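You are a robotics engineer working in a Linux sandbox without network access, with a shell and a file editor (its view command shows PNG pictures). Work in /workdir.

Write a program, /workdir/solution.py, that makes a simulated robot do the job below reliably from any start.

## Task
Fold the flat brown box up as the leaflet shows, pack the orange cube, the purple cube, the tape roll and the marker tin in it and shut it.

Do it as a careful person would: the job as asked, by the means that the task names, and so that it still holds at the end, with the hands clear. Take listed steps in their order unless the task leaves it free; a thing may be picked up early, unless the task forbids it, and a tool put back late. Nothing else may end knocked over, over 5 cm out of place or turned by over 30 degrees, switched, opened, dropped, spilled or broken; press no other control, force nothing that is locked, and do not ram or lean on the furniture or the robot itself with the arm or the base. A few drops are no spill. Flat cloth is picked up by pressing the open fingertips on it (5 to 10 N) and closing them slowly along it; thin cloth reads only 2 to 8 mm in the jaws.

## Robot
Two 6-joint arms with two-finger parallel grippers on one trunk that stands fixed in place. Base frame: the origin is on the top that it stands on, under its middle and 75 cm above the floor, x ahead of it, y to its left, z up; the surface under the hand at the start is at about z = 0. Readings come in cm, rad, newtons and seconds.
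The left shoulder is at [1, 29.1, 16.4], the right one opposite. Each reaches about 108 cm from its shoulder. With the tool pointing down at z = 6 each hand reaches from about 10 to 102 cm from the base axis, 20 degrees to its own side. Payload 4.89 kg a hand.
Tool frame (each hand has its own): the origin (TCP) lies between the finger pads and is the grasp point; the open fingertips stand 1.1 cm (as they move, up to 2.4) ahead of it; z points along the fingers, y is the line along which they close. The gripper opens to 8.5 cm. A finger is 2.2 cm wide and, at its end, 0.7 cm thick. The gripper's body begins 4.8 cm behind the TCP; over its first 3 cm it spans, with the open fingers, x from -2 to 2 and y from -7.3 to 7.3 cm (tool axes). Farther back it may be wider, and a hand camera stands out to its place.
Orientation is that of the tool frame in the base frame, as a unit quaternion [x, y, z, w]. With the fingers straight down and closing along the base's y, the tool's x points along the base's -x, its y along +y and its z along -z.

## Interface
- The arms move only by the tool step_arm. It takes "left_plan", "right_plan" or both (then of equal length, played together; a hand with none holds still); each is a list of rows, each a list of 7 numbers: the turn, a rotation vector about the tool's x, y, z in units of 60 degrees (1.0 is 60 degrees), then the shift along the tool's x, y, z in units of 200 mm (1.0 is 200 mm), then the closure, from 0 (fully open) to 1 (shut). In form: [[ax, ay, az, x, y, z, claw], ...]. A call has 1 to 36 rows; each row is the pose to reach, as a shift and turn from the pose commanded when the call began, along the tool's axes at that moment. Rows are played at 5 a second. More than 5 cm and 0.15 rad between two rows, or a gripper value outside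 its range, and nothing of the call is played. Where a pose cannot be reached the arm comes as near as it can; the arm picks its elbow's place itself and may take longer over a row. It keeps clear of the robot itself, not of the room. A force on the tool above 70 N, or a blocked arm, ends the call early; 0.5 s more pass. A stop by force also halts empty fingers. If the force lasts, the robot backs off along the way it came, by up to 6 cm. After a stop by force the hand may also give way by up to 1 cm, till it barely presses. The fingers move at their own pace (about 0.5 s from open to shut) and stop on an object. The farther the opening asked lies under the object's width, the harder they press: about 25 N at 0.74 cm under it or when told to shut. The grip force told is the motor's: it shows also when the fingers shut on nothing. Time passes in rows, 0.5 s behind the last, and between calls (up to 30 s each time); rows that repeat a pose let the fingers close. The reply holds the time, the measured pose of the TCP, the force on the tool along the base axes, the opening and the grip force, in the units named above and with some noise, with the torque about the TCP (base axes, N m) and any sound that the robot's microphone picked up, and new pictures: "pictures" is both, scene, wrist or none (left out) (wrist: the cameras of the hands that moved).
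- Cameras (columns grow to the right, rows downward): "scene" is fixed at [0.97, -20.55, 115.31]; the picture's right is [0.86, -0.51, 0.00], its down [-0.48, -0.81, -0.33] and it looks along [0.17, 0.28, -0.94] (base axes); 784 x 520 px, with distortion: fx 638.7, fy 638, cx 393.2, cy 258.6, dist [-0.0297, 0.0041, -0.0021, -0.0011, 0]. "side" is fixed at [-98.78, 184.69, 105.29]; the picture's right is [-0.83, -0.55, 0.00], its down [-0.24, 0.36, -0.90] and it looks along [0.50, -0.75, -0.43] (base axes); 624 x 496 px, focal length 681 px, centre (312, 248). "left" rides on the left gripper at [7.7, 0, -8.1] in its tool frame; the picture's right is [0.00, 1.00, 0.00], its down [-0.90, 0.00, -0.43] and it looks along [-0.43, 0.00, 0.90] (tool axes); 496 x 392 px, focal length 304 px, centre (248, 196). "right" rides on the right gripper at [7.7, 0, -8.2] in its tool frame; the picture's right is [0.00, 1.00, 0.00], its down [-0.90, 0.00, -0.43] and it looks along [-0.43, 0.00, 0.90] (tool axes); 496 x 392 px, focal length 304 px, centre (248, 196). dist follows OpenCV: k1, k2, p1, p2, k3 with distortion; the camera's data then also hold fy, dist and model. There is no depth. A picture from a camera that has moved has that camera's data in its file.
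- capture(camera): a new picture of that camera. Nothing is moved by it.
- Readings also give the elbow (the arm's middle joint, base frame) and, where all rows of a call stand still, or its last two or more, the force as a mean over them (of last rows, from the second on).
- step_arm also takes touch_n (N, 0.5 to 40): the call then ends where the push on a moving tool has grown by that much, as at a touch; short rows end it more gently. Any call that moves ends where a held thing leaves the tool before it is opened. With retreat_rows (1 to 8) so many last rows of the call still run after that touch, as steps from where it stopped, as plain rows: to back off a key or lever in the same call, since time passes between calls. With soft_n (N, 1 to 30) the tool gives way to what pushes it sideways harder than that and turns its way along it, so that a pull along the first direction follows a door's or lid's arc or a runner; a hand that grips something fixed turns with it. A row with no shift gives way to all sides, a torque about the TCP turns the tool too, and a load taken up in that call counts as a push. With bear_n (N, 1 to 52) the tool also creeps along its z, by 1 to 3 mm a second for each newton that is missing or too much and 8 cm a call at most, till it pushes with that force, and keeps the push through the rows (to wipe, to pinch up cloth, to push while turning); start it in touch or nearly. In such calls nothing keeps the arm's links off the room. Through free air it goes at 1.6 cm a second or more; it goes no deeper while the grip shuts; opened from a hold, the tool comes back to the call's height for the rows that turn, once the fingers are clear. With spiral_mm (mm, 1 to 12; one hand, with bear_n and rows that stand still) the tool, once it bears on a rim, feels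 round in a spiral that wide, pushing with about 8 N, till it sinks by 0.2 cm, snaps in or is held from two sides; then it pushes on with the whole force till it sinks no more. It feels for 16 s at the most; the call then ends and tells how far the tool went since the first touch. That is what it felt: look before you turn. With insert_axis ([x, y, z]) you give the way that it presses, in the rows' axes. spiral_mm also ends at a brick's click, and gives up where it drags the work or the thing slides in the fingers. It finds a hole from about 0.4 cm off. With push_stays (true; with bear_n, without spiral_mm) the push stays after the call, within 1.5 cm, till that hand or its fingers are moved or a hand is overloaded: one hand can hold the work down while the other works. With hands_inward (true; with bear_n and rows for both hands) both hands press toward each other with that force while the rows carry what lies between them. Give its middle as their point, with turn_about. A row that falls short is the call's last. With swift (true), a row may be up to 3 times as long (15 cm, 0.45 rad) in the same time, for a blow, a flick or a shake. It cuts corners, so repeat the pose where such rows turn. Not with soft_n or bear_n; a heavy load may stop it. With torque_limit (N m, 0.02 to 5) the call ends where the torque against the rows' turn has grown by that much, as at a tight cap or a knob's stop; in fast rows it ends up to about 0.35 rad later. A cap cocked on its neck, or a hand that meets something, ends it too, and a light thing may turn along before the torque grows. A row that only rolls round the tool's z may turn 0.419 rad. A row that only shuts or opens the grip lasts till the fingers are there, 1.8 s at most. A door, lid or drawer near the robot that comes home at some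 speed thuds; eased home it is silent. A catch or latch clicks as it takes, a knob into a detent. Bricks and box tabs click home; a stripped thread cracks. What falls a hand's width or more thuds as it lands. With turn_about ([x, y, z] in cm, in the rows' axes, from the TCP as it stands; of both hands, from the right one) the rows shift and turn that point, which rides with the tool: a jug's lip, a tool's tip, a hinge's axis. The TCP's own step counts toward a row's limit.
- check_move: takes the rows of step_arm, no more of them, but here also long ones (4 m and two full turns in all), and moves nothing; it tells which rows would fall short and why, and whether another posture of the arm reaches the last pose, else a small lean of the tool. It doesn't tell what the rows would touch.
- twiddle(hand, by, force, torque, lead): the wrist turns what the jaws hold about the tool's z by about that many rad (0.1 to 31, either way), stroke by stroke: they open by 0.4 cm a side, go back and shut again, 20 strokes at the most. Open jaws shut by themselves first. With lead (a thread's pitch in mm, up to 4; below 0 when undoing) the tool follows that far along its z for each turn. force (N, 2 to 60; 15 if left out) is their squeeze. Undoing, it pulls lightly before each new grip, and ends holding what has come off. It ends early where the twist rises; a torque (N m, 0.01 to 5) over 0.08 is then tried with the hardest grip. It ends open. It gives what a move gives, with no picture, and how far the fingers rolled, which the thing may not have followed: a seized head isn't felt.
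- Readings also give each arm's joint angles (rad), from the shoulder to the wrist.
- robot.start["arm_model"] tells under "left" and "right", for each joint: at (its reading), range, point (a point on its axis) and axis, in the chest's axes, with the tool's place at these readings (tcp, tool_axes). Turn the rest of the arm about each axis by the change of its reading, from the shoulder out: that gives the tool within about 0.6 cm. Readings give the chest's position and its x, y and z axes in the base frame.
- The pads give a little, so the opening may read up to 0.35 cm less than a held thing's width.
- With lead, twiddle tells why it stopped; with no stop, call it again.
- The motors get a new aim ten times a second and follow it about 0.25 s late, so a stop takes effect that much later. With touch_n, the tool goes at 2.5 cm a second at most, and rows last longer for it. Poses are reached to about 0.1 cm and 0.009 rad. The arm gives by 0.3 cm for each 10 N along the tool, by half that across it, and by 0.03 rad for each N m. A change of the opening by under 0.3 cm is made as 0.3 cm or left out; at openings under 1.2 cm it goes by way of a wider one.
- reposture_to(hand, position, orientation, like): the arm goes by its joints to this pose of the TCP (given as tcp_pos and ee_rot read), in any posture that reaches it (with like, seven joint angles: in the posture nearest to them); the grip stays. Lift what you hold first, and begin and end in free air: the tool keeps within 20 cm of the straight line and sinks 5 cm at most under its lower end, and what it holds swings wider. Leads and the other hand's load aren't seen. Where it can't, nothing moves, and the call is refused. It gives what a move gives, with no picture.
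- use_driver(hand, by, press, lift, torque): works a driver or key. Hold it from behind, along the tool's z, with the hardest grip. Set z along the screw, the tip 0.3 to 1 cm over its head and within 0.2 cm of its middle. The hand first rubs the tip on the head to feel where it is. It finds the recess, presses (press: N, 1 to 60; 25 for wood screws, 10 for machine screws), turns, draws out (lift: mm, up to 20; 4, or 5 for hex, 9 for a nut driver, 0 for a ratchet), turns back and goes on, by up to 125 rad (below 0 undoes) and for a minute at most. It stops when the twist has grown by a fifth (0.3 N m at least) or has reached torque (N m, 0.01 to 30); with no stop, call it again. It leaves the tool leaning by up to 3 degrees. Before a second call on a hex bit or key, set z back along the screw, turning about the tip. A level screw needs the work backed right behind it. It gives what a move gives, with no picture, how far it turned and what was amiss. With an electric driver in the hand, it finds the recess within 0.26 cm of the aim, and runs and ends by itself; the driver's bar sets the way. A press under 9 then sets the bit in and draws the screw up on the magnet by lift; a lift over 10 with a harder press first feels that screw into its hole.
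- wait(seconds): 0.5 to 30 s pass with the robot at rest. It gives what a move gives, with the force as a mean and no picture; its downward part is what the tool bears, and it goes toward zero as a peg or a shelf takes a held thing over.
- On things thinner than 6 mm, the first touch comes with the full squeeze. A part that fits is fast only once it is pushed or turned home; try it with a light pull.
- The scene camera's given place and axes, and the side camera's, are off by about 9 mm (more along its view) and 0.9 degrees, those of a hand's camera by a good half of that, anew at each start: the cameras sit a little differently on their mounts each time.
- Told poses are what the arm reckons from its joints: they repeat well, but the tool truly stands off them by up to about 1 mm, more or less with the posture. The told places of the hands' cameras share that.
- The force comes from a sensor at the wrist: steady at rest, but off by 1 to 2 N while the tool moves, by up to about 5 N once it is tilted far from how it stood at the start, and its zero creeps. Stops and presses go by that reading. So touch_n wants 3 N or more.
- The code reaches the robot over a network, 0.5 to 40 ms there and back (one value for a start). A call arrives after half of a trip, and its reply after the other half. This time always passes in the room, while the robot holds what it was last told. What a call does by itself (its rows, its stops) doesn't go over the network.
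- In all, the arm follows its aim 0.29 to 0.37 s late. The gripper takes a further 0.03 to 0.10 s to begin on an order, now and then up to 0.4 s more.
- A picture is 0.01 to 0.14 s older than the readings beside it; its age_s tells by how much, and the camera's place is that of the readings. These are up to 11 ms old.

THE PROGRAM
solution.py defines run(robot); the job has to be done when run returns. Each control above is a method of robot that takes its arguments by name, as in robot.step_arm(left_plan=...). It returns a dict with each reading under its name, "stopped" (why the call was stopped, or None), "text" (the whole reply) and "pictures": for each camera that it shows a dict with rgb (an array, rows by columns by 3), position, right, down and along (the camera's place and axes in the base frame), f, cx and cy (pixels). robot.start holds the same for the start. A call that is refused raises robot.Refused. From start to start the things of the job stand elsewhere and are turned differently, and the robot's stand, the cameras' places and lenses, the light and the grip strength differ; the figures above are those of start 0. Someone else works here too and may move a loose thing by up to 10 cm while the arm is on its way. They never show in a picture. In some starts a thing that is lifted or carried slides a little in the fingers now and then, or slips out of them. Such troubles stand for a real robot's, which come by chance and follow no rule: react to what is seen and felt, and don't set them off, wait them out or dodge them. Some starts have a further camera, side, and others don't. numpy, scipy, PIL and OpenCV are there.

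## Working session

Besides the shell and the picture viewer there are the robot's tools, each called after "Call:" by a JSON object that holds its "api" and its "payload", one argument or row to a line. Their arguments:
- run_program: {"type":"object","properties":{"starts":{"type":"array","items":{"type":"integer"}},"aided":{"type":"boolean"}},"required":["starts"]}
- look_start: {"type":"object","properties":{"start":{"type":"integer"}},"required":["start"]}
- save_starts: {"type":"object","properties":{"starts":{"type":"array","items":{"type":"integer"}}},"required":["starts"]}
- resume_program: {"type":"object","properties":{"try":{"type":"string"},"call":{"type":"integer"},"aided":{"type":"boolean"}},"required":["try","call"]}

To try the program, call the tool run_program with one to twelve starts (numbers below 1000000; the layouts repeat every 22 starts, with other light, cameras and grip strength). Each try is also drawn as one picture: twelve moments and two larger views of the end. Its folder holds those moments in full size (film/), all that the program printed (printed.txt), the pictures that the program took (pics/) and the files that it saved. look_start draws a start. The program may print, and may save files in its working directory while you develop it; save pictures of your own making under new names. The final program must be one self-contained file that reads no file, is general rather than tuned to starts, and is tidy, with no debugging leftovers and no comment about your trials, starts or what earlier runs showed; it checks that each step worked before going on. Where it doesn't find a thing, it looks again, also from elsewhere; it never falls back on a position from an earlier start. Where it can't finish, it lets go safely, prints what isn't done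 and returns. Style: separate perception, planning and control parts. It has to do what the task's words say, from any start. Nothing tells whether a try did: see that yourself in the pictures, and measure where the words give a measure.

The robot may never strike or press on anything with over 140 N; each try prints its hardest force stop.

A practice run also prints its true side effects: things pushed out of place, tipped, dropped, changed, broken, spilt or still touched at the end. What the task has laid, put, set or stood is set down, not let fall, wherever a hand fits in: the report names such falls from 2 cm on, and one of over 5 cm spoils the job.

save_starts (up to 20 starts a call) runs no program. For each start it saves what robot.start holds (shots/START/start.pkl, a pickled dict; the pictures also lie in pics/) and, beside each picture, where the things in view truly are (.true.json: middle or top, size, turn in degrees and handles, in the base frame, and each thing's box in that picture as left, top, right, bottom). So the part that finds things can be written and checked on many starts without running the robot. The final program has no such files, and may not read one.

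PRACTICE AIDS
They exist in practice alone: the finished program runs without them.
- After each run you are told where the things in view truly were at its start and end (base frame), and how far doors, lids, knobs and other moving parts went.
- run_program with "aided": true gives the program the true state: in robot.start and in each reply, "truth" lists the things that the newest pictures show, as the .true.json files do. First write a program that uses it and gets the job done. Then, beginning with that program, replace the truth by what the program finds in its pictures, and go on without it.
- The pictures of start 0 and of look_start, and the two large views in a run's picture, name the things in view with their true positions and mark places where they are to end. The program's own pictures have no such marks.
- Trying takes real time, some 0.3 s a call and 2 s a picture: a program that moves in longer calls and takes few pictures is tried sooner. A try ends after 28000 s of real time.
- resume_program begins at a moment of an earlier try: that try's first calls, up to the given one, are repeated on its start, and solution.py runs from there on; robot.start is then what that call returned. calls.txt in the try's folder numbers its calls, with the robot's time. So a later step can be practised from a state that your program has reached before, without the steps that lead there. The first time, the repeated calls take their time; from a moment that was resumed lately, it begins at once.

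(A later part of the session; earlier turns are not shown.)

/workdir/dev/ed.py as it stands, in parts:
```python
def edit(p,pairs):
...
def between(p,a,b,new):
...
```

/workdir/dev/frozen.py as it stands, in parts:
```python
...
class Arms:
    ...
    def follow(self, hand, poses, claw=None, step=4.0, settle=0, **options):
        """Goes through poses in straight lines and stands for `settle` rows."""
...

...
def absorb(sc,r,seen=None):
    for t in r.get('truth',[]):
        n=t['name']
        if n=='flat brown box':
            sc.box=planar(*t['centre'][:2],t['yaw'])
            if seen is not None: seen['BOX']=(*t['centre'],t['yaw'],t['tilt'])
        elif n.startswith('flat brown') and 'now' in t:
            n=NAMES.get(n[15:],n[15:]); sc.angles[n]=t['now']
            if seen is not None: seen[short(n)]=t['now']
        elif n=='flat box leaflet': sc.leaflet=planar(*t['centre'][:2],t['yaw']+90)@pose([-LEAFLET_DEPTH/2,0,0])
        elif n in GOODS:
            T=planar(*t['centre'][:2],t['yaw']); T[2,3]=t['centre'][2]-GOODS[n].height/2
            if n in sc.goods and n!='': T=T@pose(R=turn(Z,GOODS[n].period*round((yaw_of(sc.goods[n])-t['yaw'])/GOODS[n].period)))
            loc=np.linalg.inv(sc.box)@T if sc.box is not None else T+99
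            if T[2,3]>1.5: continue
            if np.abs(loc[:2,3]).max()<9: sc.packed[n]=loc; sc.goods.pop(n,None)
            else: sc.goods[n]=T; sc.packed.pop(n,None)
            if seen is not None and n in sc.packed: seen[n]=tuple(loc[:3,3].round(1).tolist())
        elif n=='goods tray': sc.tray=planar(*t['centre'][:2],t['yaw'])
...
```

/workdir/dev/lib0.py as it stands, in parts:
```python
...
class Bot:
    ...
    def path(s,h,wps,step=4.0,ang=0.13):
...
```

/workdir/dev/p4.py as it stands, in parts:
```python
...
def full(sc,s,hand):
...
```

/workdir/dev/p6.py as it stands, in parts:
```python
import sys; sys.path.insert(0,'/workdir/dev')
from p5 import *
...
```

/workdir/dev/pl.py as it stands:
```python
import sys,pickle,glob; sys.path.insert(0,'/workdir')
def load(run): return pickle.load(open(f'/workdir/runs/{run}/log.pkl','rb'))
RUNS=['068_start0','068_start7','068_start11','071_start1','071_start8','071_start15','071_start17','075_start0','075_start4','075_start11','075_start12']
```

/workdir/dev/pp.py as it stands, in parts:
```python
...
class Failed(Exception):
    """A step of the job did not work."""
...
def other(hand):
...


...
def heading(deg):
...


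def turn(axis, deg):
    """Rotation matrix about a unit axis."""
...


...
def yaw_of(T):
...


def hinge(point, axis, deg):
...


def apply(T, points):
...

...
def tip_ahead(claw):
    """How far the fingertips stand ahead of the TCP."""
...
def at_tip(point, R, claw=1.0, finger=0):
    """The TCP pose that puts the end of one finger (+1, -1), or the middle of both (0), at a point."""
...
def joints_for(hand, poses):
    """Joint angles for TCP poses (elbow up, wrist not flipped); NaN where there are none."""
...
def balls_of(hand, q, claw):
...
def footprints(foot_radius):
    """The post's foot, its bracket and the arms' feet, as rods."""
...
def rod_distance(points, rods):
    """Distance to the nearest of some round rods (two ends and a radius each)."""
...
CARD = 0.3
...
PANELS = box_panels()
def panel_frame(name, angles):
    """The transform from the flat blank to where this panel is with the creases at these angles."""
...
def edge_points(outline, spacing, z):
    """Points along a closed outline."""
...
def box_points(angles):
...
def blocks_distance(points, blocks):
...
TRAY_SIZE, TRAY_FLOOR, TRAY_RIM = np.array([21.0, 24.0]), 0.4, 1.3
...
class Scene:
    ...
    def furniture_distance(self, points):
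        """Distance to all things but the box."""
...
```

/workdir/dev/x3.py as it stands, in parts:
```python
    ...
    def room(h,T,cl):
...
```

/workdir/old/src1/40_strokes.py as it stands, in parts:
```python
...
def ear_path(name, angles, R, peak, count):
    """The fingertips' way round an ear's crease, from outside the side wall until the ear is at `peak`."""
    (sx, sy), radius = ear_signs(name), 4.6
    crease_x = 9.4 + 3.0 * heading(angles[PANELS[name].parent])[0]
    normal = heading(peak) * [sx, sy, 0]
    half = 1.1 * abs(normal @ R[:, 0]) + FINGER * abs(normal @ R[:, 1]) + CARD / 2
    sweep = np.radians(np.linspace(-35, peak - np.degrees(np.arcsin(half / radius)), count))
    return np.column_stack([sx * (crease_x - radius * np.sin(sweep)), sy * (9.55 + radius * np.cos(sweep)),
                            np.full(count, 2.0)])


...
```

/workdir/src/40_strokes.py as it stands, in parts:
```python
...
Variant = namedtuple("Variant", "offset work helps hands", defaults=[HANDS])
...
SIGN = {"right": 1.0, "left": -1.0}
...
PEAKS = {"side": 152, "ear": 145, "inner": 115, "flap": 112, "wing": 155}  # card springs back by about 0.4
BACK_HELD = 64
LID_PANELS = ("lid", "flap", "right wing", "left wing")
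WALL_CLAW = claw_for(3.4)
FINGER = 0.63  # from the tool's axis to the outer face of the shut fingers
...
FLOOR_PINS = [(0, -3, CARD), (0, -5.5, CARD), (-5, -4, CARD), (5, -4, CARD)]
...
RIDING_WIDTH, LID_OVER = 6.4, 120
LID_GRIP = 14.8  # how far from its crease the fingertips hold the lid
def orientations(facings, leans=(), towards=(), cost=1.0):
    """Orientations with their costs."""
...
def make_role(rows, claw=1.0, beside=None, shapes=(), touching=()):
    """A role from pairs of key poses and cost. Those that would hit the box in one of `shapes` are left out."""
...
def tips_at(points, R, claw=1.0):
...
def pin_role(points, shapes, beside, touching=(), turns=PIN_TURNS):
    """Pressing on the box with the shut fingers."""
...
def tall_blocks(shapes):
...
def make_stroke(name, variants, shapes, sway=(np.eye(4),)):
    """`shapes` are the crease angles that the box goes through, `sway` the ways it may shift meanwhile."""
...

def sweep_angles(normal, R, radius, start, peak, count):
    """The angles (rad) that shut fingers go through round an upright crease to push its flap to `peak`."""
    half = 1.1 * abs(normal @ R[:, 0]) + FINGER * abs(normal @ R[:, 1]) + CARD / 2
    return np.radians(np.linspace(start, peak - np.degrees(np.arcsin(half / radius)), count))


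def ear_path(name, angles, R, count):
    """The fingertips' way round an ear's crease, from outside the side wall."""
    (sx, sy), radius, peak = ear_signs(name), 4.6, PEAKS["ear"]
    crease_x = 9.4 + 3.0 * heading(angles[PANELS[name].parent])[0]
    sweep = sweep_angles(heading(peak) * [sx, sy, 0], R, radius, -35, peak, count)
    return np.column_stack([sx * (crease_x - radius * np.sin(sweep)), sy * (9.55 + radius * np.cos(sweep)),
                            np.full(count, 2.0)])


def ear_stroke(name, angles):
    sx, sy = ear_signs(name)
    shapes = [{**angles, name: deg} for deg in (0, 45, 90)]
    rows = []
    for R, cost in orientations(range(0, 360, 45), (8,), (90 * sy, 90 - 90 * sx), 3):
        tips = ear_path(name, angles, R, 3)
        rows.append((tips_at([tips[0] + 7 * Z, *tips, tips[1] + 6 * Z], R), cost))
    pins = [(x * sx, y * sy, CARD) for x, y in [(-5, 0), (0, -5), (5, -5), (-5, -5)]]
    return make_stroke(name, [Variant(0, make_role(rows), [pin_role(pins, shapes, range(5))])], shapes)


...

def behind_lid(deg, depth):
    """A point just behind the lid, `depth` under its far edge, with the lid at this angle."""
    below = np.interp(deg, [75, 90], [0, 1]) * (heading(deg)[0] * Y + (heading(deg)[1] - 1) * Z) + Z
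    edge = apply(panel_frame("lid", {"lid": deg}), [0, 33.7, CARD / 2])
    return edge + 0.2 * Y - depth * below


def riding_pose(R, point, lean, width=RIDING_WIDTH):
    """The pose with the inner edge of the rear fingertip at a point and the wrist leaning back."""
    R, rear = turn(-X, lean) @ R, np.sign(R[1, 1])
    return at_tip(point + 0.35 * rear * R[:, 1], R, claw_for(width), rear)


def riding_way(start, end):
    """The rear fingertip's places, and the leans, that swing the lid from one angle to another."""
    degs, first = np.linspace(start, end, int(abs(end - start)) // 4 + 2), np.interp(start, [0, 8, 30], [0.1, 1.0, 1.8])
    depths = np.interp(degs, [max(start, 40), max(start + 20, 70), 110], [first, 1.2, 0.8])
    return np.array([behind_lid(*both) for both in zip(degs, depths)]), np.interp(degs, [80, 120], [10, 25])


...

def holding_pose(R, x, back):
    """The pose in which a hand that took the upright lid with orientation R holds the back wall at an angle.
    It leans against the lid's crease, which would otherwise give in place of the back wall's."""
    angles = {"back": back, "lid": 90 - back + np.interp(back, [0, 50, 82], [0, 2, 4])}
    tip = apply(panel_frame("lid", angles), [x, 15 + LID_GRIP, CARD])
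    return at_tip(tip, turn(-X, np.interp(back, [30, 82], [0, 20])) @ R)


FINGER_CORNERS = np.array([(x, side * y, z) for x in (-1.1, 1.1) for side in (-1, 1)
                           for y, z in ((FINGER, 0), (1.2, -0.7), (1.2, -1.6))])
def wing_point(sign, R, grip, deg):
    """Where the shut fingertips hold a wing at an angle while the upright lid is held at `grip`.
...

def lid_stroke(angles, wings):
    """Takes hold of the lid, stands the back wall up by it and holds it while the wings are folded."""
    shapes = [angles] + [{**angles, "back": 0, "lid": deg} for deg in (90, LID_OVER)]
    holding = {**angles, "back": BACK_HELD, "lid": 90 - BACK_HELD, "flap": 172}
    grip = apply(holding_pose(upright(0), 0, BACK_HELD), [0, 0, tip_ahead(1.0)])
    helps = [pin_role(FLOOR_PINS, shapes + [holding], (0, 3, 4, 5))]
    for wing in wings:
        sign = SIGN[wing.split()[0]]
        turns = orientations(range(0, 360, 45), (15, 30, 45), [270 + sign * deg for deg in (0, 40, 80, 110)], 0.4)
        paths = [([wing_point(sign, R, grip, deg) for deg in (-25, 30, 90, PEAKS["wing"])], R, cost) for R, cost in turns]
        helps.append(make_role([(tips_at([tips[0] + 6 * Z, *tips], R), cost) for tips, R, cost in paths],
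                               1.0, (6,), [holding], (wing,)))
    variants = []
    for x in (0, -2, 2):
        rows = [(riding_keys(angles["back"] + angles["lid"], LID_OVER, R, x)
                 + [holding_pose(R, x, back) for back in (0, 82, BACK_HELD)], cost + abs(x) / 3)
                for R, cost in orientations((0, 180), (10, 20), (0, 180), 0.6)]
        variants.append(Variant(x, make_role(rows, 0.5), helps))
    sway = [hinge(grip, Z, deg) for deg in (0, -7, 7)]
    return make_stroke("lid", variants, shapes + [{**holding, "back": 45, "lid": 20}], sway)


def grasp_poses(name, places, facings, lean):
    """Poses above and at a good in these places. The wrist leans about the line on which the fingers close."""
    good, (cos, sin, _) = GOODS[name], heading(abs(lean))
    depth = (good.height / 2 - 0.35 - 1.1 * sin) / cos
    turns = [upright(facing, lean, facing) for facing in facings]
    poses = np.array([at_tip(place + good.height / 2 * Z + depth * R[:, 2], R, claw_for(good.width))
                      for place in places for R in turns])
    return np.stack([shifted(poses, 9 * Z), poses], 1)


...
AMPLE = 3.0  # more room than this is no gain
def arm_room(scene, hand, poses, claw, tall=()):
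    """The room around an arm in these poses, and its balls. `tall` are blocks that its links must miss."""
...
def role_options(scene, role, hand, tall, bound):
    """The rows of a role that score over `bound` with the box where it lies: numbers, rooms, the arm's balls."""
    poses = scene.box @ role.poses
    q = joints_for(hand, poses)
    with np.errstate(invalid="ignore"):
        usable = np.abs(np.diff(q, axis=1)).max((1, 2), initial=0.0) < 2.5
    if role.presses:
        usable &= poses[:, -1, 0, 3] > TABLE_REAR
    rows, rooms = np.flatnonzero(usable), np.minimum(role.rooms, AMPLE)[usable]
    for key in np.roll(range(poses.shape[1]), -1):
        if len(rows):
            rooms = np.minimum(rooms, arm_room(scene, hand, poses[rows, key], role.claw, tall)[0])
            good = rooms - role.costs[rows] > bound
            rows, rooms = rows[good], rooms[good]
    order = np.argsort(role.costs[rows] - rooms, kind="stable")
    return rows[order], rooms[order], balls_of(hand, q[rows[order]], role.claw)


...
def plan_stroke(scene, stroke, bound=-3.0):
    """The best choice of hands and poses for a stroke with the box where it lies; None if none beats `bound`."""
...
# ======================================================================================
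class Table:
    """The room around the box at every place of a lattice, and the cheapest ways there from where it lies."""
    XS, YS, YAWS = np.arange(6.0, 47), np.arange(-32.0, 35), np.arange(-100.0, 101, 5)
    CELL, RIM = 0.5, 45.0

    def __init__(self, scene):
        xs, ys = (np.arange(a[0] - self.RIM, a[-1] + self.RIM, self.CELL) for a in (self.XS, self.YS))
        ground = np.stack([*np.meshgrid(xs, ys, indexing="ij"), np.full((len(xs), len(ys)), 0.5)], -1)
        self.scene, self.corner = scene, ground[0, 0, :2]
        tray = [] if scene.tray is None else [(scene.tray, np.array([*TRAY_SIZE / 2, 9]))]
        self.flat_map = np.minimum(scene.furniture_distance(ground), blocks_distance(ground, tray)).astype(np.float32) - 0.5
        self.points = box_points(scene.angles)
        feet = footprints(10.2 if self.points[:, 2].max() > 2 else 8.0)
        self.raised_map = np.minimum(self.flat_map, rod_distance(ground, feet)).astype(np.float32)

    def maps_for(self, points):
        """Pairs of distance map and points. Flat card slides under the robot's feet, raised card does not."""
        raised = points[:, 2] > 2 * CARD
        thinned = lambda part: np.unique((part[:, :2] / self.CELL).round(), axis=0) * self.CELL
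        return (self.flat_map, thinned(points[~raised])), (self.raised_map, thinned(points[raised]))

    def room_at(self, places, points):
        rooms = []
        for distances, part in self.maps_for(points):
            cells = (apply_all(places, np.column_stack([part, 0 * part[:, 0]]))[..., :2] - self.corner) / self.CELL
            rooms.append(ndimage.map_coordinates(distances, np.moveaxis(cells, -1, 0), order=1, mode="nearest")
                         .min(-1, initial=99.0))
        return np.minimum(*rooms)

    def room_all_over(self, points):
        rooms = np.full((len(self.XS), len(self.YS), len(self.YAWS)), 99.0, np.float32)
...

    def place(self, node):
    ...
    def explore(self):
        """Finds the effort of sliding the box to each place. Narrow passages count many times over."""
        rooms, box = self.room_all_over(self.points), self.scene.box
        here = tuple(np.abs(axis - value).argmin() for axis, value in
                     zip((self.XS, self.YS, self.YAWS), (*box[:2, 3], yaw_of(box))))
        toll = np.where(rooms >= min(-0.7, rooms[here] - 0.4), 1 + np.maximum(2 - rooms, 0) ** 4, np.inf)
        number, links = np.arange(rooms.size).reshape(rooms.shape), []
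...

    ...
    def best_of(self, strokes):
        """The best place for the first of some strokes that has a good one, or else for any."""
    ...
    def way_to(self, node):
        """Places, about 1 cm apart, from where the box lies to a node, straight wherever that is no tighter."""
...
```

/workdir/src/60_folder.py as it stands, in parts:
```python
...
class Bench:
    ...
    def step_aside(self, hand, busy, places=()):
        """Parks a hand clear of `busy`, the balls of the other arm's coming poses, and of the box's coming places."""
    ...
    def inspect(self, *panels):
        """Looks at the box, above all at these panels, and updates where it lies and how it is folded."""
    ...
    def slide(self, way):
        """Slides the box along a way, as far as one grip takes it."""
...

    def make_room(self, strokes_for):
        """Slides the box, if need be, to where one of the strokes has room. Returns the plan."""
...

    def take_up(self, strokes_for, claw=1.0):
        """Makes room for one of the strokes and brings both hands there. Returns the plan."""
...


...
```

View /workdir/view/a.png

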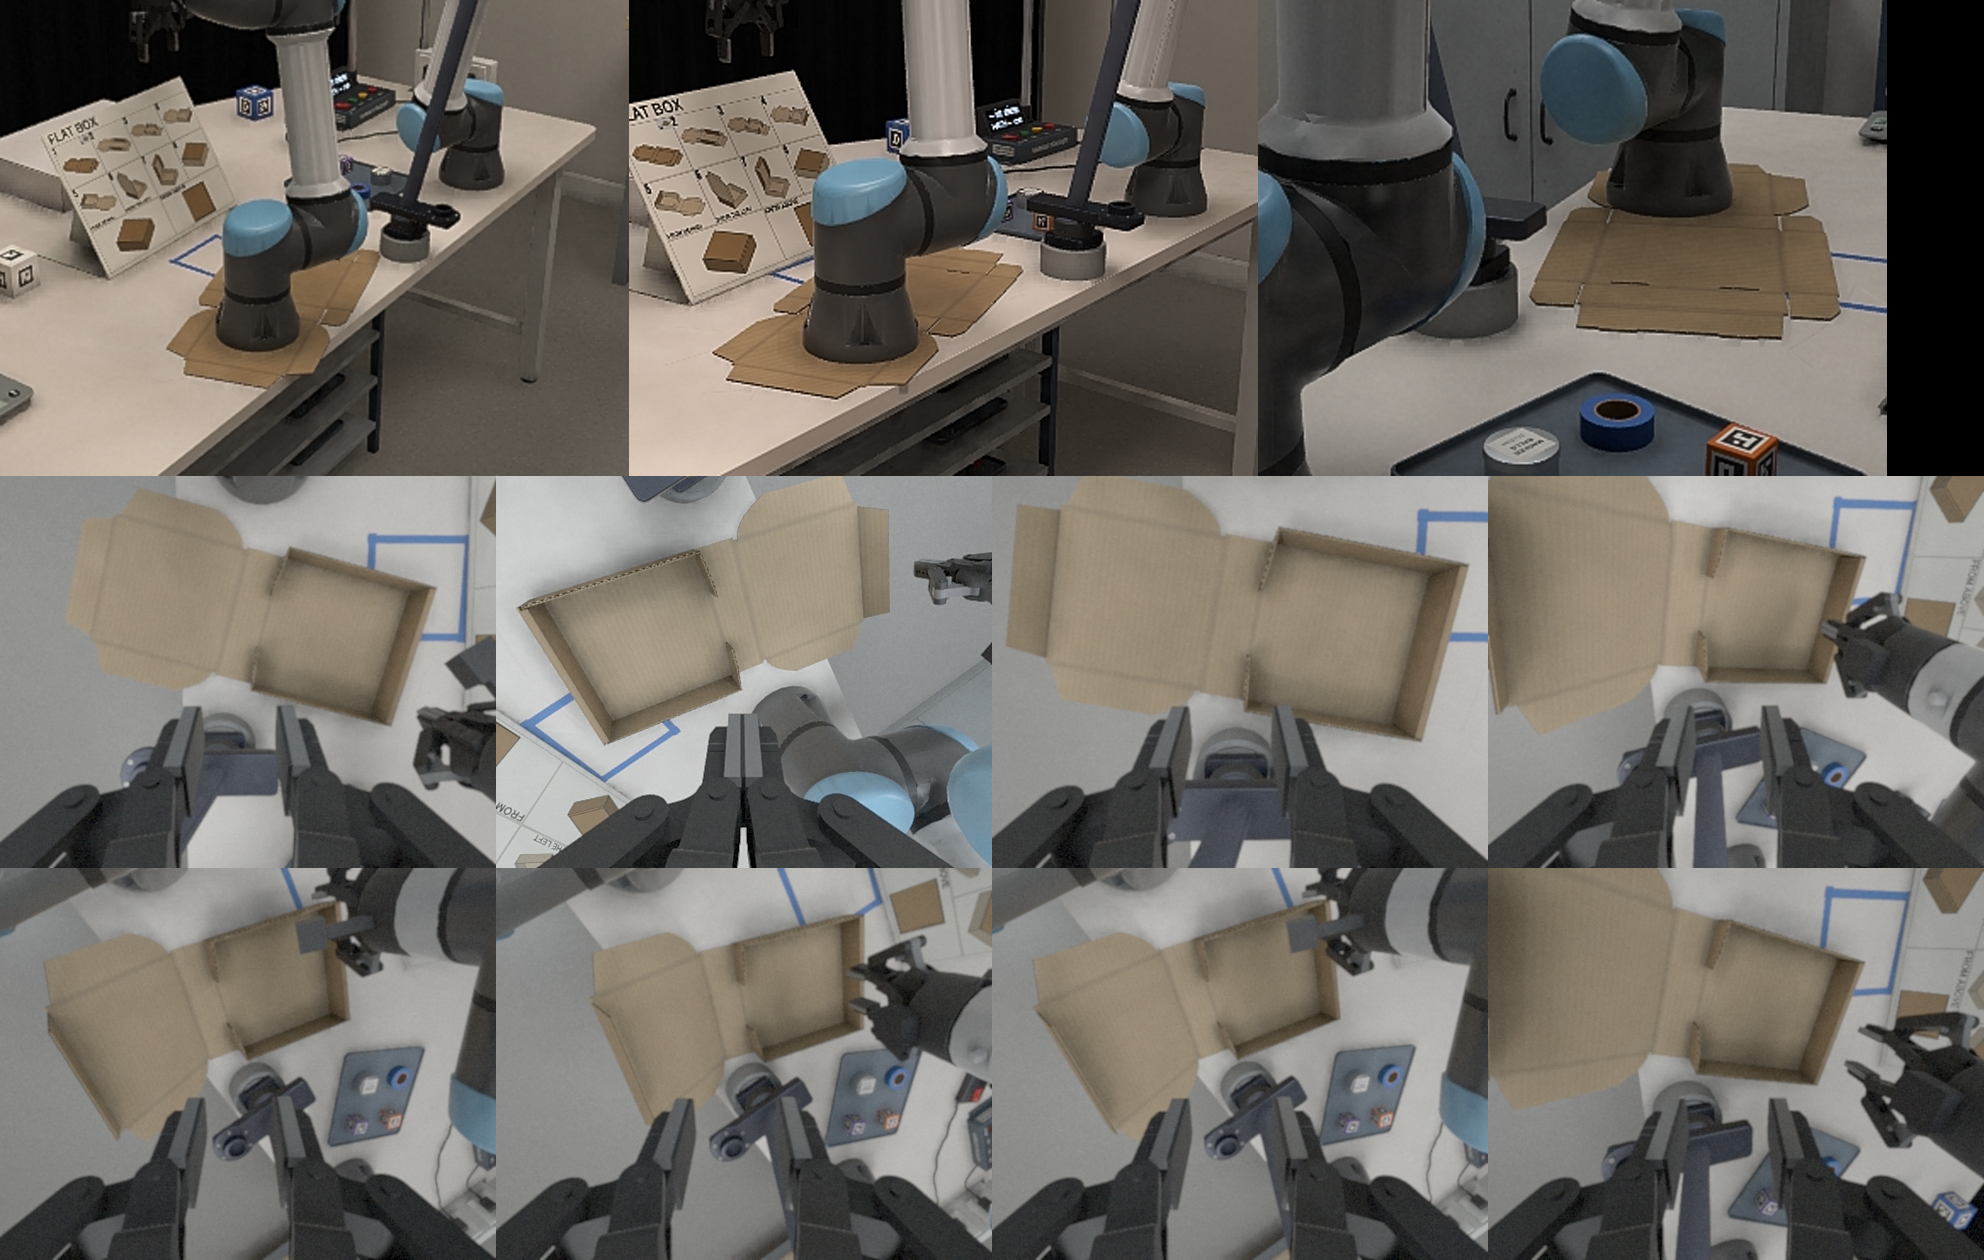

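```bash
cd /workdir; grep -B3 -A2 BUMP runs/*/printed.txt | cut -c1-200 | head -70; cat > dev/p7.py <<'EOF'
import sys; sys.path.insert(0,'/workdir/dev')
from pl import *
from pp import *
import glob
rows=[]
for f in sorted(glob.glob('/workdir/runs/*/log.pkl')):
    r=f.split('/')[-2]; L=load(r)
    for i,e in enumerate(L):
        if e.get('box') is None or not any(t['name']=='flat brown box' for t in e['truth'] or []): continue
        for n,p in PANELS.items():
            P=apply(e['box']@panel_frame(n,e['angles']),edge_points(p.outline,.5,.15)); P=P[P[:,2]>.7]
            if not len(P): continue
            for nm,c in (('L',(6,42)),('R',(6,-42)),('P',(-.5,0))):
                d=np.hypot(*(P[:,:2]-c).T); k=d.argmin(); rows.append((nm,round(float(d[k]),1),r,i,n,P[k].round(1).tolist()))
for nm in 'LRP':
    seen=set()
    for x in sorted(x for x in rows if x[0]==nm):
        if (x[2],x[4]) not in seen and len(seen)<12: seen.add((x[2],x[4])); print(x)
EOF
OMP_NUM_THREADS=1 python3 dev/p7.py; cat feas/*.txt | tail -n +10; ls dev old
```

```text
('L', 9.8, '068_start0', 11, 'right back ear', [15.1, 38.3, 4.2])
('L', 10.0, '067_start0', 46, 'right back ear', [15.2, 38.1, 4.0])
('L', 10.0, '071_start15', 25, 'right side', [4.2, 32.2, 5.1])
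('L', 10.0, '075_start0', 13, 'left back ear', [0.4, 33.7, 4.4])
('L', 10.1, '068_start0', 32, 'left back ear', [13.3, 34.9, 3.7])
('L', 10.1, '071_start8', 72, 'left side', [14.5, 36.5, 5.1])
('L', 10.2, '071_start15', 25, 'right back ear', [1.9, 32.6, 5.0])
('L', 10.2, '071_start8', 72, 'left back ear', [14.5, 36.3, 5.0])
('L', 11.2, '075_start4', 29, 'left back ear', [2.3, 31.4, 0.8])
('L', 11.5, '075_start4', 39, 'right back ear', [0.2, 32.1, 4.9])
('L', 11.6, '075_start4', 97, 'right wing', [0.7, 31.7, 4.9])
('L', 11.7, '071_start1', 42, 'left back ear', [7.7, 30.5, 4.0])
('R', 9.7, '068_start7', 13, 'right front ear', [13.4, -35.7, 4.2])
('R', 10.9, '071_start17', 13, 'right front ear', [15.3, -36.4, 4.0])
('R', 12.3, '068_start11', 18, 'left front ear', [5.2, -29.8, 3.6])
('R', 13.6, '068_start7', 13, 'right side', [12.5, -30.1, 3.2])
('R', 13.7, '075_start11', 20, 'left front ear', [9.0, -28.6, 4.2])
('R', 13.8, '071_start17', 25, 'left front ear', [9.5, -28.7, 4.0])
('R', 14.5, '068_start11', 11, 'right front ear', [18.2, -34.1, 4.2])
('R', 14.5, '075_start11', 13, 'right front ear', [18.2, -34.2, 4.1])
('R', 14.6, '067_start11', 16, 'right front ear', [18.3, -34.1, 4.2])
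('R', 14.6, '071_start17', 13, 'right side', [15.2, -30.6, 3.2])
('R', 15.5, '067_start11', 16, 'right side', [16.7, -30.7, 3.1])
('R', 15.5, '068_start11', 11, 'right side', [16.6, -30.7, 3.1])
('P', 5.5, '068_start7', 103, 'left side', [4.3, -2.7, 5.1])
('P', 5.8, '068_start7', 34, 'left back ear', [1.3, -5.5, 4.9])
('P', 5.8, '068_start7', 97, 'left wing', [4.4, 3.0, 8.9])
('P', 5.8, '075_start12', 98, 'left side', [3.2, 4.5, 5.1])
('P', 5.9, '075_start12', 98, 'left back ear', [3.3, 4.4, 5.0])
('P', 6.4, '075_start12', 98, 'left wing', [-3.4, 5.7, 1.4])
('P', 6.7, '071_start17', 51, 'left side', [3.8, 5.2, 5.1])
('P', 6.8, '075_start4', 99, 'left wing', [-3.3, 6.2, 2.1])
('P', 7.1, '068_start11', 39, 'right side', [5.2, -4.2, 5.1])
('P', 7.1, '075_start0', 121, 'left wing', [3.9, 5.6, 3.3])
('P', 7.2, '068_start11', 39, 'right back ear', [5.4, -4.2, 5.0])
('P', 7.3, '068_start7', 103, 'back', [6.6, 1.5, 0.8])
6 7 87s Rside:r2.5 >(22,19,95) Lside:r2.7 RFE:l3.0 LFE:r3.0 LBE:r1.8 >(31,23,10) RBE:l2.9 inner:r3.0 >(28,19,30) roll:r3.0 >(26,17,-10) flap:l3.0 >(12,16,80) swing:l3.0 >(33,12,75) lid:l2.3 >(31,10,70) tape r:r2.3 marker:r2.3 orange:l2.4 purple:l2.5 shut:l1.6
7 7 50s >(11,-15,-5) Rside:l3.0 >(20,17,80) Lside:r2.7 RFE:l3.0 LFE:r2.3 >(17,6,100) RBE:l2.6 >(12,13,50) LBE:l3.0 >(12,14,35) inner:r3.0 >(16,10,50) roll:r3.0 flap:l3.0 >(12,-18,95) swing:r3.0 FAILED there is no place with room for the lid
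8 7 34s Rside:r3.0 >(17,18,25) Lside:l2.7 RFE:r3.0 LFE:r2.0 >(24,11,15) RBE:l3.0 >(26,0,15) LBE:l3.0 inner:r3.0 roll:r3.0 >(23,5,70) flap:l3.0 >(12,16,80) swing:l3.0 >(23,4,45) lid:l1.4 tape r:l1.5 marker:l2.3 orange:r2.5 purple:l2.5 >(20,10,70) shut:l1.8
9 8 64s Rside:r3.0 >(19,16,0) Lside:l1.7 >(12,17,20) RFE:r2.7 >(18,11,0) RBE:l2.4 >(8,17,85) LFE:r3.0 >(7,17,65) LBE:l3.0 inner:r1.9 >(13,17,85) roll:l2.9 >(17,14,70) flap:l3.0 >(12,16,80) swing:l3.0 FAILED there is no place with room for the lid
dev:
c1.py
c2.py
c3.py
c4.py
c5.py
c6.py
ed.py
f2.py
feas.py
feas2.py
feas3.py
frozen.py
guard.py
kin.py
layouts.py
lg.py
lib0.py
m.py
mk.sh
mkp.sh
mont.py
o1.py
o2.py
o3.py
o4.py
ortho.py
p1.py
p2.py
p3.py
p4.py
p5.py
p6.py
p7.py
pl.py
pp.py
rd.py
t1.py
t10.py
t11.py
t12.py
t13.py
t14.py
t15.py
t2.py
t3.py
t4.py
t5.py
t6.py
t7.py
t8.py
t9.py
x1.py
x10.py
x11.py
x12.py
x13.py
x14.py
x15.py
x16.py
x17.py
x18.py
x19.py
x2.py
x20.py
x21.py
x3.py
x4.py
x5.py
x6.py
x7.py
x8.py
x9.py
x_lib.py
y_lib.py
z1.py
z2.py

old:
src1
```

```bash
cd /workdir; cut -c1-230 runs/079_start11/printed.txt | head -60; cat dev/z2.py
```

```text
[ 22.  -10.9] -10.0
plan lid left 2.2 1.3 off 0 z [-0.2 -0.2 -1. ] t 589
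   confirm inner=87.9
   press [-8.3 -1.9 38.5] [-3.2 -1.4 39.7] [-0.01  0.    0.  ]
   pin [ 0.  -5.5  0.4] [-0.1  0.1 -1. ] [-3.2 -1.4 39.7]
   bears True [ 0.02 -0.    0.35]
   on [ 0.  30.7  0.9] F [-0.8  2.9 -0.2] w 6.45 flap=79.4
   ridden [-0.   3.3 17. ] F [-1.1  0.4  0.5] w 6.39 LFE=89.6 flap=61.4 lid=111.4
   press [-0.2 -0.3 26. ] [-0.4  0.  25.6] [0. 0. 0.]
STOP stopped in row 5 (left hand): the held thing left the tool; the commanded pose is now the measured one [ 0.74 -0.05  2.05  1.85  1.48  0.56] [ 0.36 -0.23  2.7   2.42  1.37 -1.05]
   grip 0.87 16.9
   back up [ 0.1  9.7 20.2] F [-0.8  5.7  2.5] w 1.43 BOX=(22.0, -11.0, 0.2, -10.0, 0) flap=166.4 inner=89.8 lid=-2.1
[[0.6, -0.6, -0.5], [-0.7, -0.7, -0.0], [-0.3, 0.4, -0.9]]
   wing [12.2 13.1 19.9] F [0.5 4.9 0.8] w 0.0 BOX=(21.2, -13.2, 0.3, -11.0, 1) LBE=87.2 RBE=87.2 Rwing=8.6 back=58.5 flap=172.0 lid=25.3
       10 1.3 0.87 [0.0, -0.01, -0.45]
   wing [13. 12. 20.] F [1.6 6.6 1.2] w 0.0 BOX=(20.8, -13.4, 0.3, -12.0, 1) Rwing=14.7
       22 3.5 0.96 [-0.08, -0.03, -0.7]
   wing [13.1 10.9 19.9] F [2.3 7.6 1.3] w 0.0 BOX=(20.8, -13.6, 0.4, -11.0, 1) Rwing=27.7 back=56.8
       33 7.1 1.05 [-0.06, -0.02, -0.75]
   wing [12.7  9.9 19.9] F [2.4 7.5 1.1] w 0.0 BOX=(21.0, -13.7, 0.4, -9.0, 1) Rwing=44.6 lid=27.1
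       44 9.5 1.08 [-0.04, -0.04, -0.77]
   wing [12.   9.5 20. ] F [4.1 6.5 0.8] w 0.0 BOX=(21.3, -13.7, 0.4, -8.0, 1) Rwing=58.8
       56 10.3 1.08 [-0.05, -0.06, -0.67]
   wing [11.3  9.3 19.9] F [ 5.8  2.8 -0.6] w 0.0 BOX=(21.3, -13.5, 0.5, -8.0, 2) Rwing=71.9 lid=28.7
       72 5.4 0.87 [-0.01, -0.17, -0.35]
   wing [10.5  9.1 19.9] F [ 6.5 -0.4  0.2] w 0.0 BOX=(20.4, -13.3, 0.5, -11.0, 2) Rwing=78.3 back=54.9
       90 0.0 0.84 [0.01, -0.09, -0.02]
   wing [ 6.5  8.7 19.9] F [ 5.5 -1.1  0.3] w 0.0 BOX=(20.3, -13.4, 0.5, -11.0, 2) Rwing=145.4
       155 0.0 0.84 [0.0, -0.07, 0.0]
   folded True 0.84 24.5
[[-0.6, -0.6, -0.5], [-0.7, 0.7, 0.0], [0.3, 0.4, -0.9]]
   wing [-12.2  13.   19.9] F [ 0.5  5.3 -0.9] w 0.0 BOX=(21.7, -15.3, 0.5, -8.0, 2) Lwing=9.1 Rwing=85.7 back=52.0 lid=24.6
       10 1.3 0.87 [0.04, -0.06, 0.58]
   wing [-12.9  12.   19.9] F [1.1 6.4 0.5] w 0.0 BOX=(22.4, -15.7, 0.6, -6.0, 2) Lwing=13.4
       22 3.5 0.99 [-0.02, -0.11, 0.75]
   wing [-13.1  10.9  20. ] F [-1.6  7.   0.3] w 0.0 BOX=(23.0, -15.7, 0.7, -6.0, 2) Lwing=21.6
       33 7.9 1.21 [-0.11, -0.19, 0.85]
   wing [-12.6   9.9  20. ] F [-1.5  7.3  0.3] w 0.0 BOX=(22.7, -15.5, 0.7, -8.0, 2) Lwing=40.4 lid=27.0
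       44 13.6 1.33 [-0.07, -0.32, 0.93]
   wing [-12.    9.5  19.9] F [-3.8  4.9  0.4] w 0.0 BOX=(22.2, -15.3, 0.7, -10.0, 3) Lwing=57.5
       56 16.8 1.36 [-0.12, -0.29, 0.69]
   wing [-11.2   9.4  19.9] F [-4.   3.7 -0.8] w 0.0 BOX=(22.5, -15.7, 0.9, -11.0, 4) Lwing=72.0
       72 9.3 0.99 [0.01, -0.07, 0.54]
   wing [-10.5   9.1  19.9] F [-5.2 -1.3 -0.2] w 0.0 BOX=(23.5, -15.9, 1.0, -8.0, 5) Lwing=81.0
       90 0.0 0.84 [0.02, -0.26, 0.03]
   wing [-6.4  8.7 19.9] F [-5.  -2.1 -0.7] w 0.0 BOX=(23.6, -15.9, 1.0, -8.0, 5) Lwing=144.7
       155 0.0 0.84 [-0.04, -0.21, 0.0]
   folded True 0.84 24.7
   look BOX=(22.5, -15.4, 0.2, -6.0, 0) Lwing=85.2 back=43.6 flap=104.2 lid=23.5
{'floor': 0.0, 'front': 89.4, 'rim': 89.2, 'inner': 89.9, 'back': 43.6, 'lid': 23.5, 'flap': 104.2, 'right side': 89.7, 'right front ear': 85, 'right back ear': 85.7, 'right wing': 85.7, 'left side': 89.1, 'left front ear': 89.6, 
  move to [ 24. -11.] 10.0 for shut 1.8
   confirm RFE=89.6
   look BOX=(23.9, -11.1, 0.2, 10.0, 0) LBE=85.5
plan shut left 1.8 1.5 off 2 z [-0.  -0.2 -1. ] t 754
   low [ 1.9 12.3  8.4] F [-0.6 -0.1  1.2] w 0.0 BOX=(23.9, -11.5, 0.2, 10.0, 0) LBE=87.3 back=60.5 lid=42.1
   up [2.  8.3 7.8] F [-0.9  0.6  2.5] w 0.0 BOX=(24.0, -11.6, 0.2, 10.0, 0) LBE=89.0 RBE=89.0 back=81.9 lid=54.9
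   half [2.  6.  7.4] F [-0.6  0.4  2. ] w 0.0 Rwing=87.4 back=90.5 lid=62.2
   shut [ 2.  -5.   5.3] F [-0.7 -0.1  1.5] w 0.0 BOX=(23.9, -11.5, 0.2, 10.0, 0) Lwing=87.8 lid=90.4
   end [ 1.4  7.2 24. ] F [-0.9 -0.4  0.5] w 0.0 
UP={n:85 for n in PANELS if 'ear' in n or 'side' in n}; UP.update(front=90,rim=90,inner=90)
def run(robot):
    F,a,sc,E=lab(robot,dict(UP,flap=60),(49.2,-23,-90),None,(12.5,-68.8,-47),B=True); a.claw={'left':1.0,'right':1.0}; E.scene_too=True; A=sc.angles
    E.grab(sc,'',['scene']); print(sc.box[:2,3],yaw_of(sc.box))
    try:
        W=['right wing','left wing']
        p=F.take_up(lambda:[lid_stroke(A,W)],claw_for(RIDING_WIDTH)); F.raise_back(p)
        for n,k in zip(W,p.helps[1:]): print(k[0][:3,:3].T.round(1).tolist()); F.fold_wing(p.hand,k,n)
        F.let_go_of_lid(p); F.inspect(); E.grab(sc,'',['scene']); print(A)
        p=F.take_up(lambda:[shut_stroke(A)]); F.shut(p); A.update(back=90,lid=90); F.inspect(); a.wait(20); E.check(sc,'end',p.hand)
    except Failed as e: print('FAILED',e)
    E.save()
```

```bash
cd /workdir; cat dev/ed.py; cp -r src old/src2; cat > /tmp/e1.py <<'EOF'
import sys; sys.path.insert(0,'/workdir/dev')
from ed import *
S='/workdir/src/40_strokes.py'
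edit(S,[
('BACK_HELD = 64\n','HELD = {"back": 55, "lid": 26, "flap": 172}  # the creases while the box hangs by its lid\nLET_GO = {"back": 43, "lid": 23, "flap": 104}\n'),
('''    sweep = sweep_angles(heading(peak) * [sx, sy, 0], R, radius, -35, peak, count)
    return np.column_stack([sx * (crease_x - radius * np.sin(sweep)), sy * (9.55 + radius * np.cos(sweep)),
                            np.full(count, 2.0)])''',
'''    normal = heading(peak) * [sx, sy, 0]
    half = 1.1 * abs(normal @ R[:, 0]) + FINGER * abs(normal @ R[:, 1]) + CARD / 2 + 2.2 * max(normal @ R[:, 2], 0)
    sweep = np.radians(np.linspace(-35, peak - np.degrees(np.arcsin(half / radius)), count))
    return np.column_stack([sx * (crease_x - radius * np.sin(sweep)), sy * (9.55 + radius * np.cos(sweep)),
                            np.full(count, 2.0)])'''),
('orientations(range(0, 360, 45), (8,), (90 * sy, 90 - 90 * sx), 3)','orientations(range(0, 360, 45), (9, 20), range(0, 360, 45), 2)'),
('''    poses = scene.box @ role.poses
    q = joints_for(hand, poses)
    with np.errstate(invalid="ignore"):
        usable = np.abs(np.diff(q, axis=1)).max((1, 2), initial=0.0) < 2.5
''','''    poses = scene.box @ role.poses
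    q = joints_for(hand, poses)
    with np.errstate(invalid="ignore"):
        usable = np.abs(np.diff(q, axis=1)).max((1, 2), initial=0.0) < 2.5
    usable &= np.isfinite(q).all((1, 2)) & (np.minimum(role.rooms, AMPLE) - role.costs > bound)
'''),
])
between(S,'def sweep_angles','def ear_path','')
between(S,'def behind_lid','def riding_pose','''def behind_lid(angles, deg, depth):
    """A point just behind the lid, `depth` under its far edge, with the lid pushed from rest to this slope.
    A back wall that has been raised before takes its share of the turn."""
    back = angles["back"] + 0.45 * (deg - slope(angles)) * (angles["back"] > 20)
    below = np.interp(deg, [75, 90], [0, 1]) * (heading(deg)[0] * Y + (heading(deg)[1] - 1) * Z) + Z
    edge = apply(panel_frame("lid", {"back": back, "lid": deg - back}), [0, 33.7, CARD / 2])
    return edge + 0.2 * Y - depth * below


def slope(angles):
    """The lid's angle against the table."""
    return angles["back"] + angles["lid"]


''')
between(S,'def riding_way','def holding_pose','''def riding_way(angles):
    """The rear fingertip's places, and the leans, that swing the lid up and over."""
    start = slope(angles)
    degs, first = np.linspace(start, LID_OVER, int(abs(LID_OVER - start)) // 4 + 2), np.interp(start, [0, 8, 30], [0.1, 1.0, 1.8])
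    depths = np.interp(degs, [max(start, 40), max(start + 20, 70), max(start + 21, 110)], [first, 1.2, 0.8])
    return np.array([behind_lid(angles, *both) for both in zip(degs, depths)]), np.interp(degs, [80, 120], [10, 25])


''')
between(S,'def holding_pose','FINGER_CORNERS','''def holding_pose(R, x, angles, lean):
    """The pose of a hand that took the upright lid with orientation R, `x` from its middle."""
    return at_tip(apply(panel_frame("lid", angles), [x, 15 + LID_GRIP, CARD]), turn(-X, lean) @ R)


def raising_pose(R, x, back):
    """The hand leans against the lid's crease, which would otherwise give in place of the back wall's."""
    angles = {"back": back, "lid": 90 - back + np.interp(back, [0, 50, 82], [0, 2, 4])}
    return holding_pose(R, x, angles, np.interp(back, [30, 82], [0, 20]))


def lid_stroke(angles):
    """Swings the lid up, takes hold of it and stands the back wall up by it."""
    shapes = [angles, {**angles, **HELD}] + [{**angles, "lid": deg - angles["back"]} for deg in (10, 45, 90, LID_OVER) if deg > slope(angles)]
    (points, leans), variants = riding_way(angles), []
    keys = [(points[0] + [0, 3, 8], leans[0]), (points[0] + [0, 3, 0.5], leans[0])]
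    keys += [(points[i], leans[i]) for i in (len(points) // 2, -1)]
    helps = [pin_role(FLOOR_PINS, shapes, (0, 3, 4, 5, 6))]
    for x in (0, -2, 2):
        rows = [([riding_pose(R, point + x * X, lean) for point, lean in keys]
                 + [raising_pose(R, x, angles["back"]), raising_pose(R, x, 82), holding_pose(R, x, HELD, 13)], cost + abs(x) / 3)
                for R, cost in orientations((0, 180), (10, 20), (0, 180), 0.6)]
        variants.append(Variant(x, make_role(rows, 0.5), helps))
    return make_stroke("lid", variants, shapes)


''')
between(S,'def lid_stroke(angles, wings)','def grasp_poses','''def wing_stroke(name, angles, holder, hold):
    """Folds a wing while the other hand holds the lid in the pose `hold`. The box sways meanwhile."""
    sign, grip = SIGN[name.split()[0]], apply(hold, [0, 0, tip_ahead(1.0)])
    turns = orientations(range(0, 360, 45), (15, 30, 45), [270 + sign * deg for deg in (0, 40, 80, 110)], 0.4)
    paths = [([wing_point(sign, R, grip, deg) for deg in (-25, 30, 90, PEAKS["wing"])], R, cost) for R, cost in turns]
    push = make_role([(tips_at([tips[0] + 6 * Z, *tips], R), cost) for tips, R, cost in paths], 1.0, (0,), [angles], (name,))
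    sway = [hinge(grip, Z, deg) for deg in (-4, 4)]
    return make_stroke(name, [Variant(0, make_role([([hold], 0.0)]), [push], (holder,))], [angles, {**angles, **LET_GO}], sway)


''')
between(S,'class Table','    def room_at','''class Table:
    """The room around the box at every place of a lattice, and the cheapest ways there from where it lies.
    `holding` names a hand that has to come along, and its pose on the box."""
    XS, YS, YAWS = np.arange(6.0, 47), np.arange(-32.0, 35), np.arange(-100.0, 101, 5)
    CELL, RIM, LEVELS = 0.5, 45.0, (0.0, 2 * CARD, 6.0)

    def __init__(self, scene, holding=None):
        xs, ys = (np.arange(a[0] - self.RIM, a[-1] + self.RIM, self.CELL) for a in (self.XS, self.YS))
        ground = np.stack([*np.meshgrid(xs, ys, indexing="ij"), np.full((len(xs), len(ys)), 0.5)], -1)
        self.scene, self.holding, self.corner, self.points = scene, holding, ground[0, 0, :2], box_points(scene.angles)
        tray = [] if scene.tray is None else [(scene.tray, np.array([*TRAY_SIZE / 2, 9]))]
        low = np.minimum(scene.furniture_distance(ground), blocks_distance(ground, tray)) - 0.5
        feet = rod_distance(ground, footprints(10.2 if self.points[:, 2].max() > 2 else 8.0))
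        high = scene.furniture_distance(ground + self.LEVELS[2] * Z) - 0.5
        self.maps = np.array([low, np.minimum(low, feet), np.minimum(high, feet)], np.float32)

    def maps_for(self, points):
        """Pairs of distance map and points. Flat card slides under the robot's feet, high card passes over the tray."""
        levels = np.digitize(points[:, 2], self.LEVELS[1:])
        return [(distances, np.unique((points[levels == k, :2] / self.CELL).round(), axis=0) * self.CELL)
                for k, distances in enumerate(self.maps)]

    def holder_room(self, places):
        if self.holding is None:
            return np.full(len(places), 99.0)
        (hand, hold), tall = self.holding, tall_blocks([self.scene.angles])
        return np.concatenate([arm_room(self.scene, hand, part @ hold, 1.0, [(part @ T, half) for T, half in tall])[0] - 0.7
                               for part in np.array_split(places, len(places) // 2000 + 1)])

''')
edit(S,[
('        return np.minimum(*rooms)\n','        return np.minimum.reduce([*rooms, self.holder_room(places)])\n'),
('''        rooms, box = self.room_all_over(self.points), self.scene.box
''','''        rooms, box = self.room_all_over(self.points), self.scene.box
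        if self.holding is not None:
            rooms[rooms > -2] = np.minimum(rooms[rooms > -2], self.holder_room(np.array([*map(self.place, np.argwhere(rooms > -2))])))
'''),
])
F='/workdir/src/60_folder.py'
between(F,'    def make_room','    def take_up','''    def tow(self, way, hand, hold):
        """Takes the box along a way by the lid that a hand holds."""
        self.step_aside(other(hand), balls_of(hand, joints_for(hand, way[::3] @ hold), 1.0), way[::3])
        self.arms.follow(hand, way[1:] @ hold, step=1.2, settle=2)
        self.scene.box = way[-1]

    def make_room(self, strokes_for, holding=None):
        """Moves the box, if need be, to where one of the strokes has room. Returns the plan."""
        scene, goal = self.scene, None
        for _ in range(10):
            strokes, table = strokes_for(), Table(scene, holding)
            plans = [plan_stroke(scene, stroke) for stroke in strokes if table.room_at(scene.box[None], stroke.points)[0] > -0.3]
            plan = max(filter(None, plans), key=lambda plan: plan.score, default=None)
            if plan is not None and plan.score > 1.0:
                return plan
            table.explore()
            if goal is None or not np.isfinite(table.effort[goal[1]]):
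                goal = table.best_of(strokes)
            if plan is not None and plan.room > 0.2 and plan.score > goal[2].score - 0.5:
                return plan
            print('  move to', table.place(goal[1])[:2, 3], yaw_of(table.place(goal[1])).round(), 'for', goal[2].stroke.name, round(goal[2].room, 1))
            if holding:
                self.tow(table.way_to(goal[1]), *holding)
            else:
                self.slide(table.way_to(goal[1]))
                self.inspect()
        raise Failed("the box does not come to a place with room to work")

''')
EOF
python3 /tmp/e1.py; cat feas/*.txt | tail -n +14
```

```text
def edit(p,pairs):
    p='/workdir/'+p; s=open(p).read()
    for a,b in pairs:
        assert s.count(a)==1,(a,s.count(a))
        s=s.replace(a,b)
    open(p,'w').write(s)
def between(p,a,b,new):
    p='/workdir/'+p; s=open(p).read(); assert s.count(a)==1,(a,s.count(a)); i=s.index(a); j=s.index(b,i+1) if b else len(s)
    open(p,'w').write(s[:i]+new+s[j:])
7 7 50s >(11,-15,-5) Rside:l3.0 >(20,17,80) Lside:r2.7 RFE:l3.0 LFE:r2.3 >(17,6,100) RBE:l2.6 >(12,13,50) LBE:l3.0 >(12,14,35) inner:r3.0 >(16,10,50) roll:r3.0 flap:l3.0 >(12,-18,95) swing:r3.0 FAILED there is no place with room for the lid
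8 7 34s Rside:r3.0 >(17,18,25) Lside:l2.7 RFE:r3.0 LFE:r2.0 >(24,11,15) RBE:l3.0 >(26,0,15) LBE:l3.0 inner:r3.0 roll:r3.0 >(23,5,70) flap:l3.0 >(12,16,80) swing:l3.0 >(23,4,45) lid:l1.4 tape r:l1.5 marker:l2.3 orange:r2.5 purple:l2.5 >(20,10,70) shut:l1.8
9 8 64s Rside:r3.0 >(19,16,0) Lside:l1.7 >(12,17,20) RFE:r2.7 >(18,11,0) RBE:l2.4 >(8,17,85) LFE:r3.0 >(7,17,65) LBE:l3.0 inner:r1.9 >(13,17,85) roll:l2.9 >(17,14,70) flap:l3.0 >(12,16,80) swing:l3.0 FAILED there is no place with room for the lidTraceback (most recent call last):
  File "/tmp/e1.py", line 4, in <module>
    edit(S,[
    ~~~~^^^^
    ('BACK_HELD = 64\n','HELD = {"back": 55, "lid": 26, "flap": 172}  # the creases while the box hangs by its lid\nLET_GO = {"back": 43, "lid": 23, "flap": 104}\n'),
    ^^^^^^^^^^^^^^^^^^^^^^^^^^^^^^^^^^^^^^^^^^^^^^^^^^^^^^^^^^^^^^^^^^^^^^^^^^^^^^^^^^^^^^^^^^^^^^^^^^^^^^^^^^^^^^^^^^^^^^^^^^^^^^^^^^^^^^^^^^^^^^^^^^^^^^^^^^^^^^^^^^
    ...<18 lines>...
    '''),
    ^^^^^
    ])
    ^^
  File "/workdir/dev/ed.py", line 2, in edit
    p='/workdir/'+p; s=open(p).read()
                       ~~~~^^^
FileNotFoundError: [Errno 2] No such file or directory: '/workdir//workdir/src/40_strokes.py'
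```

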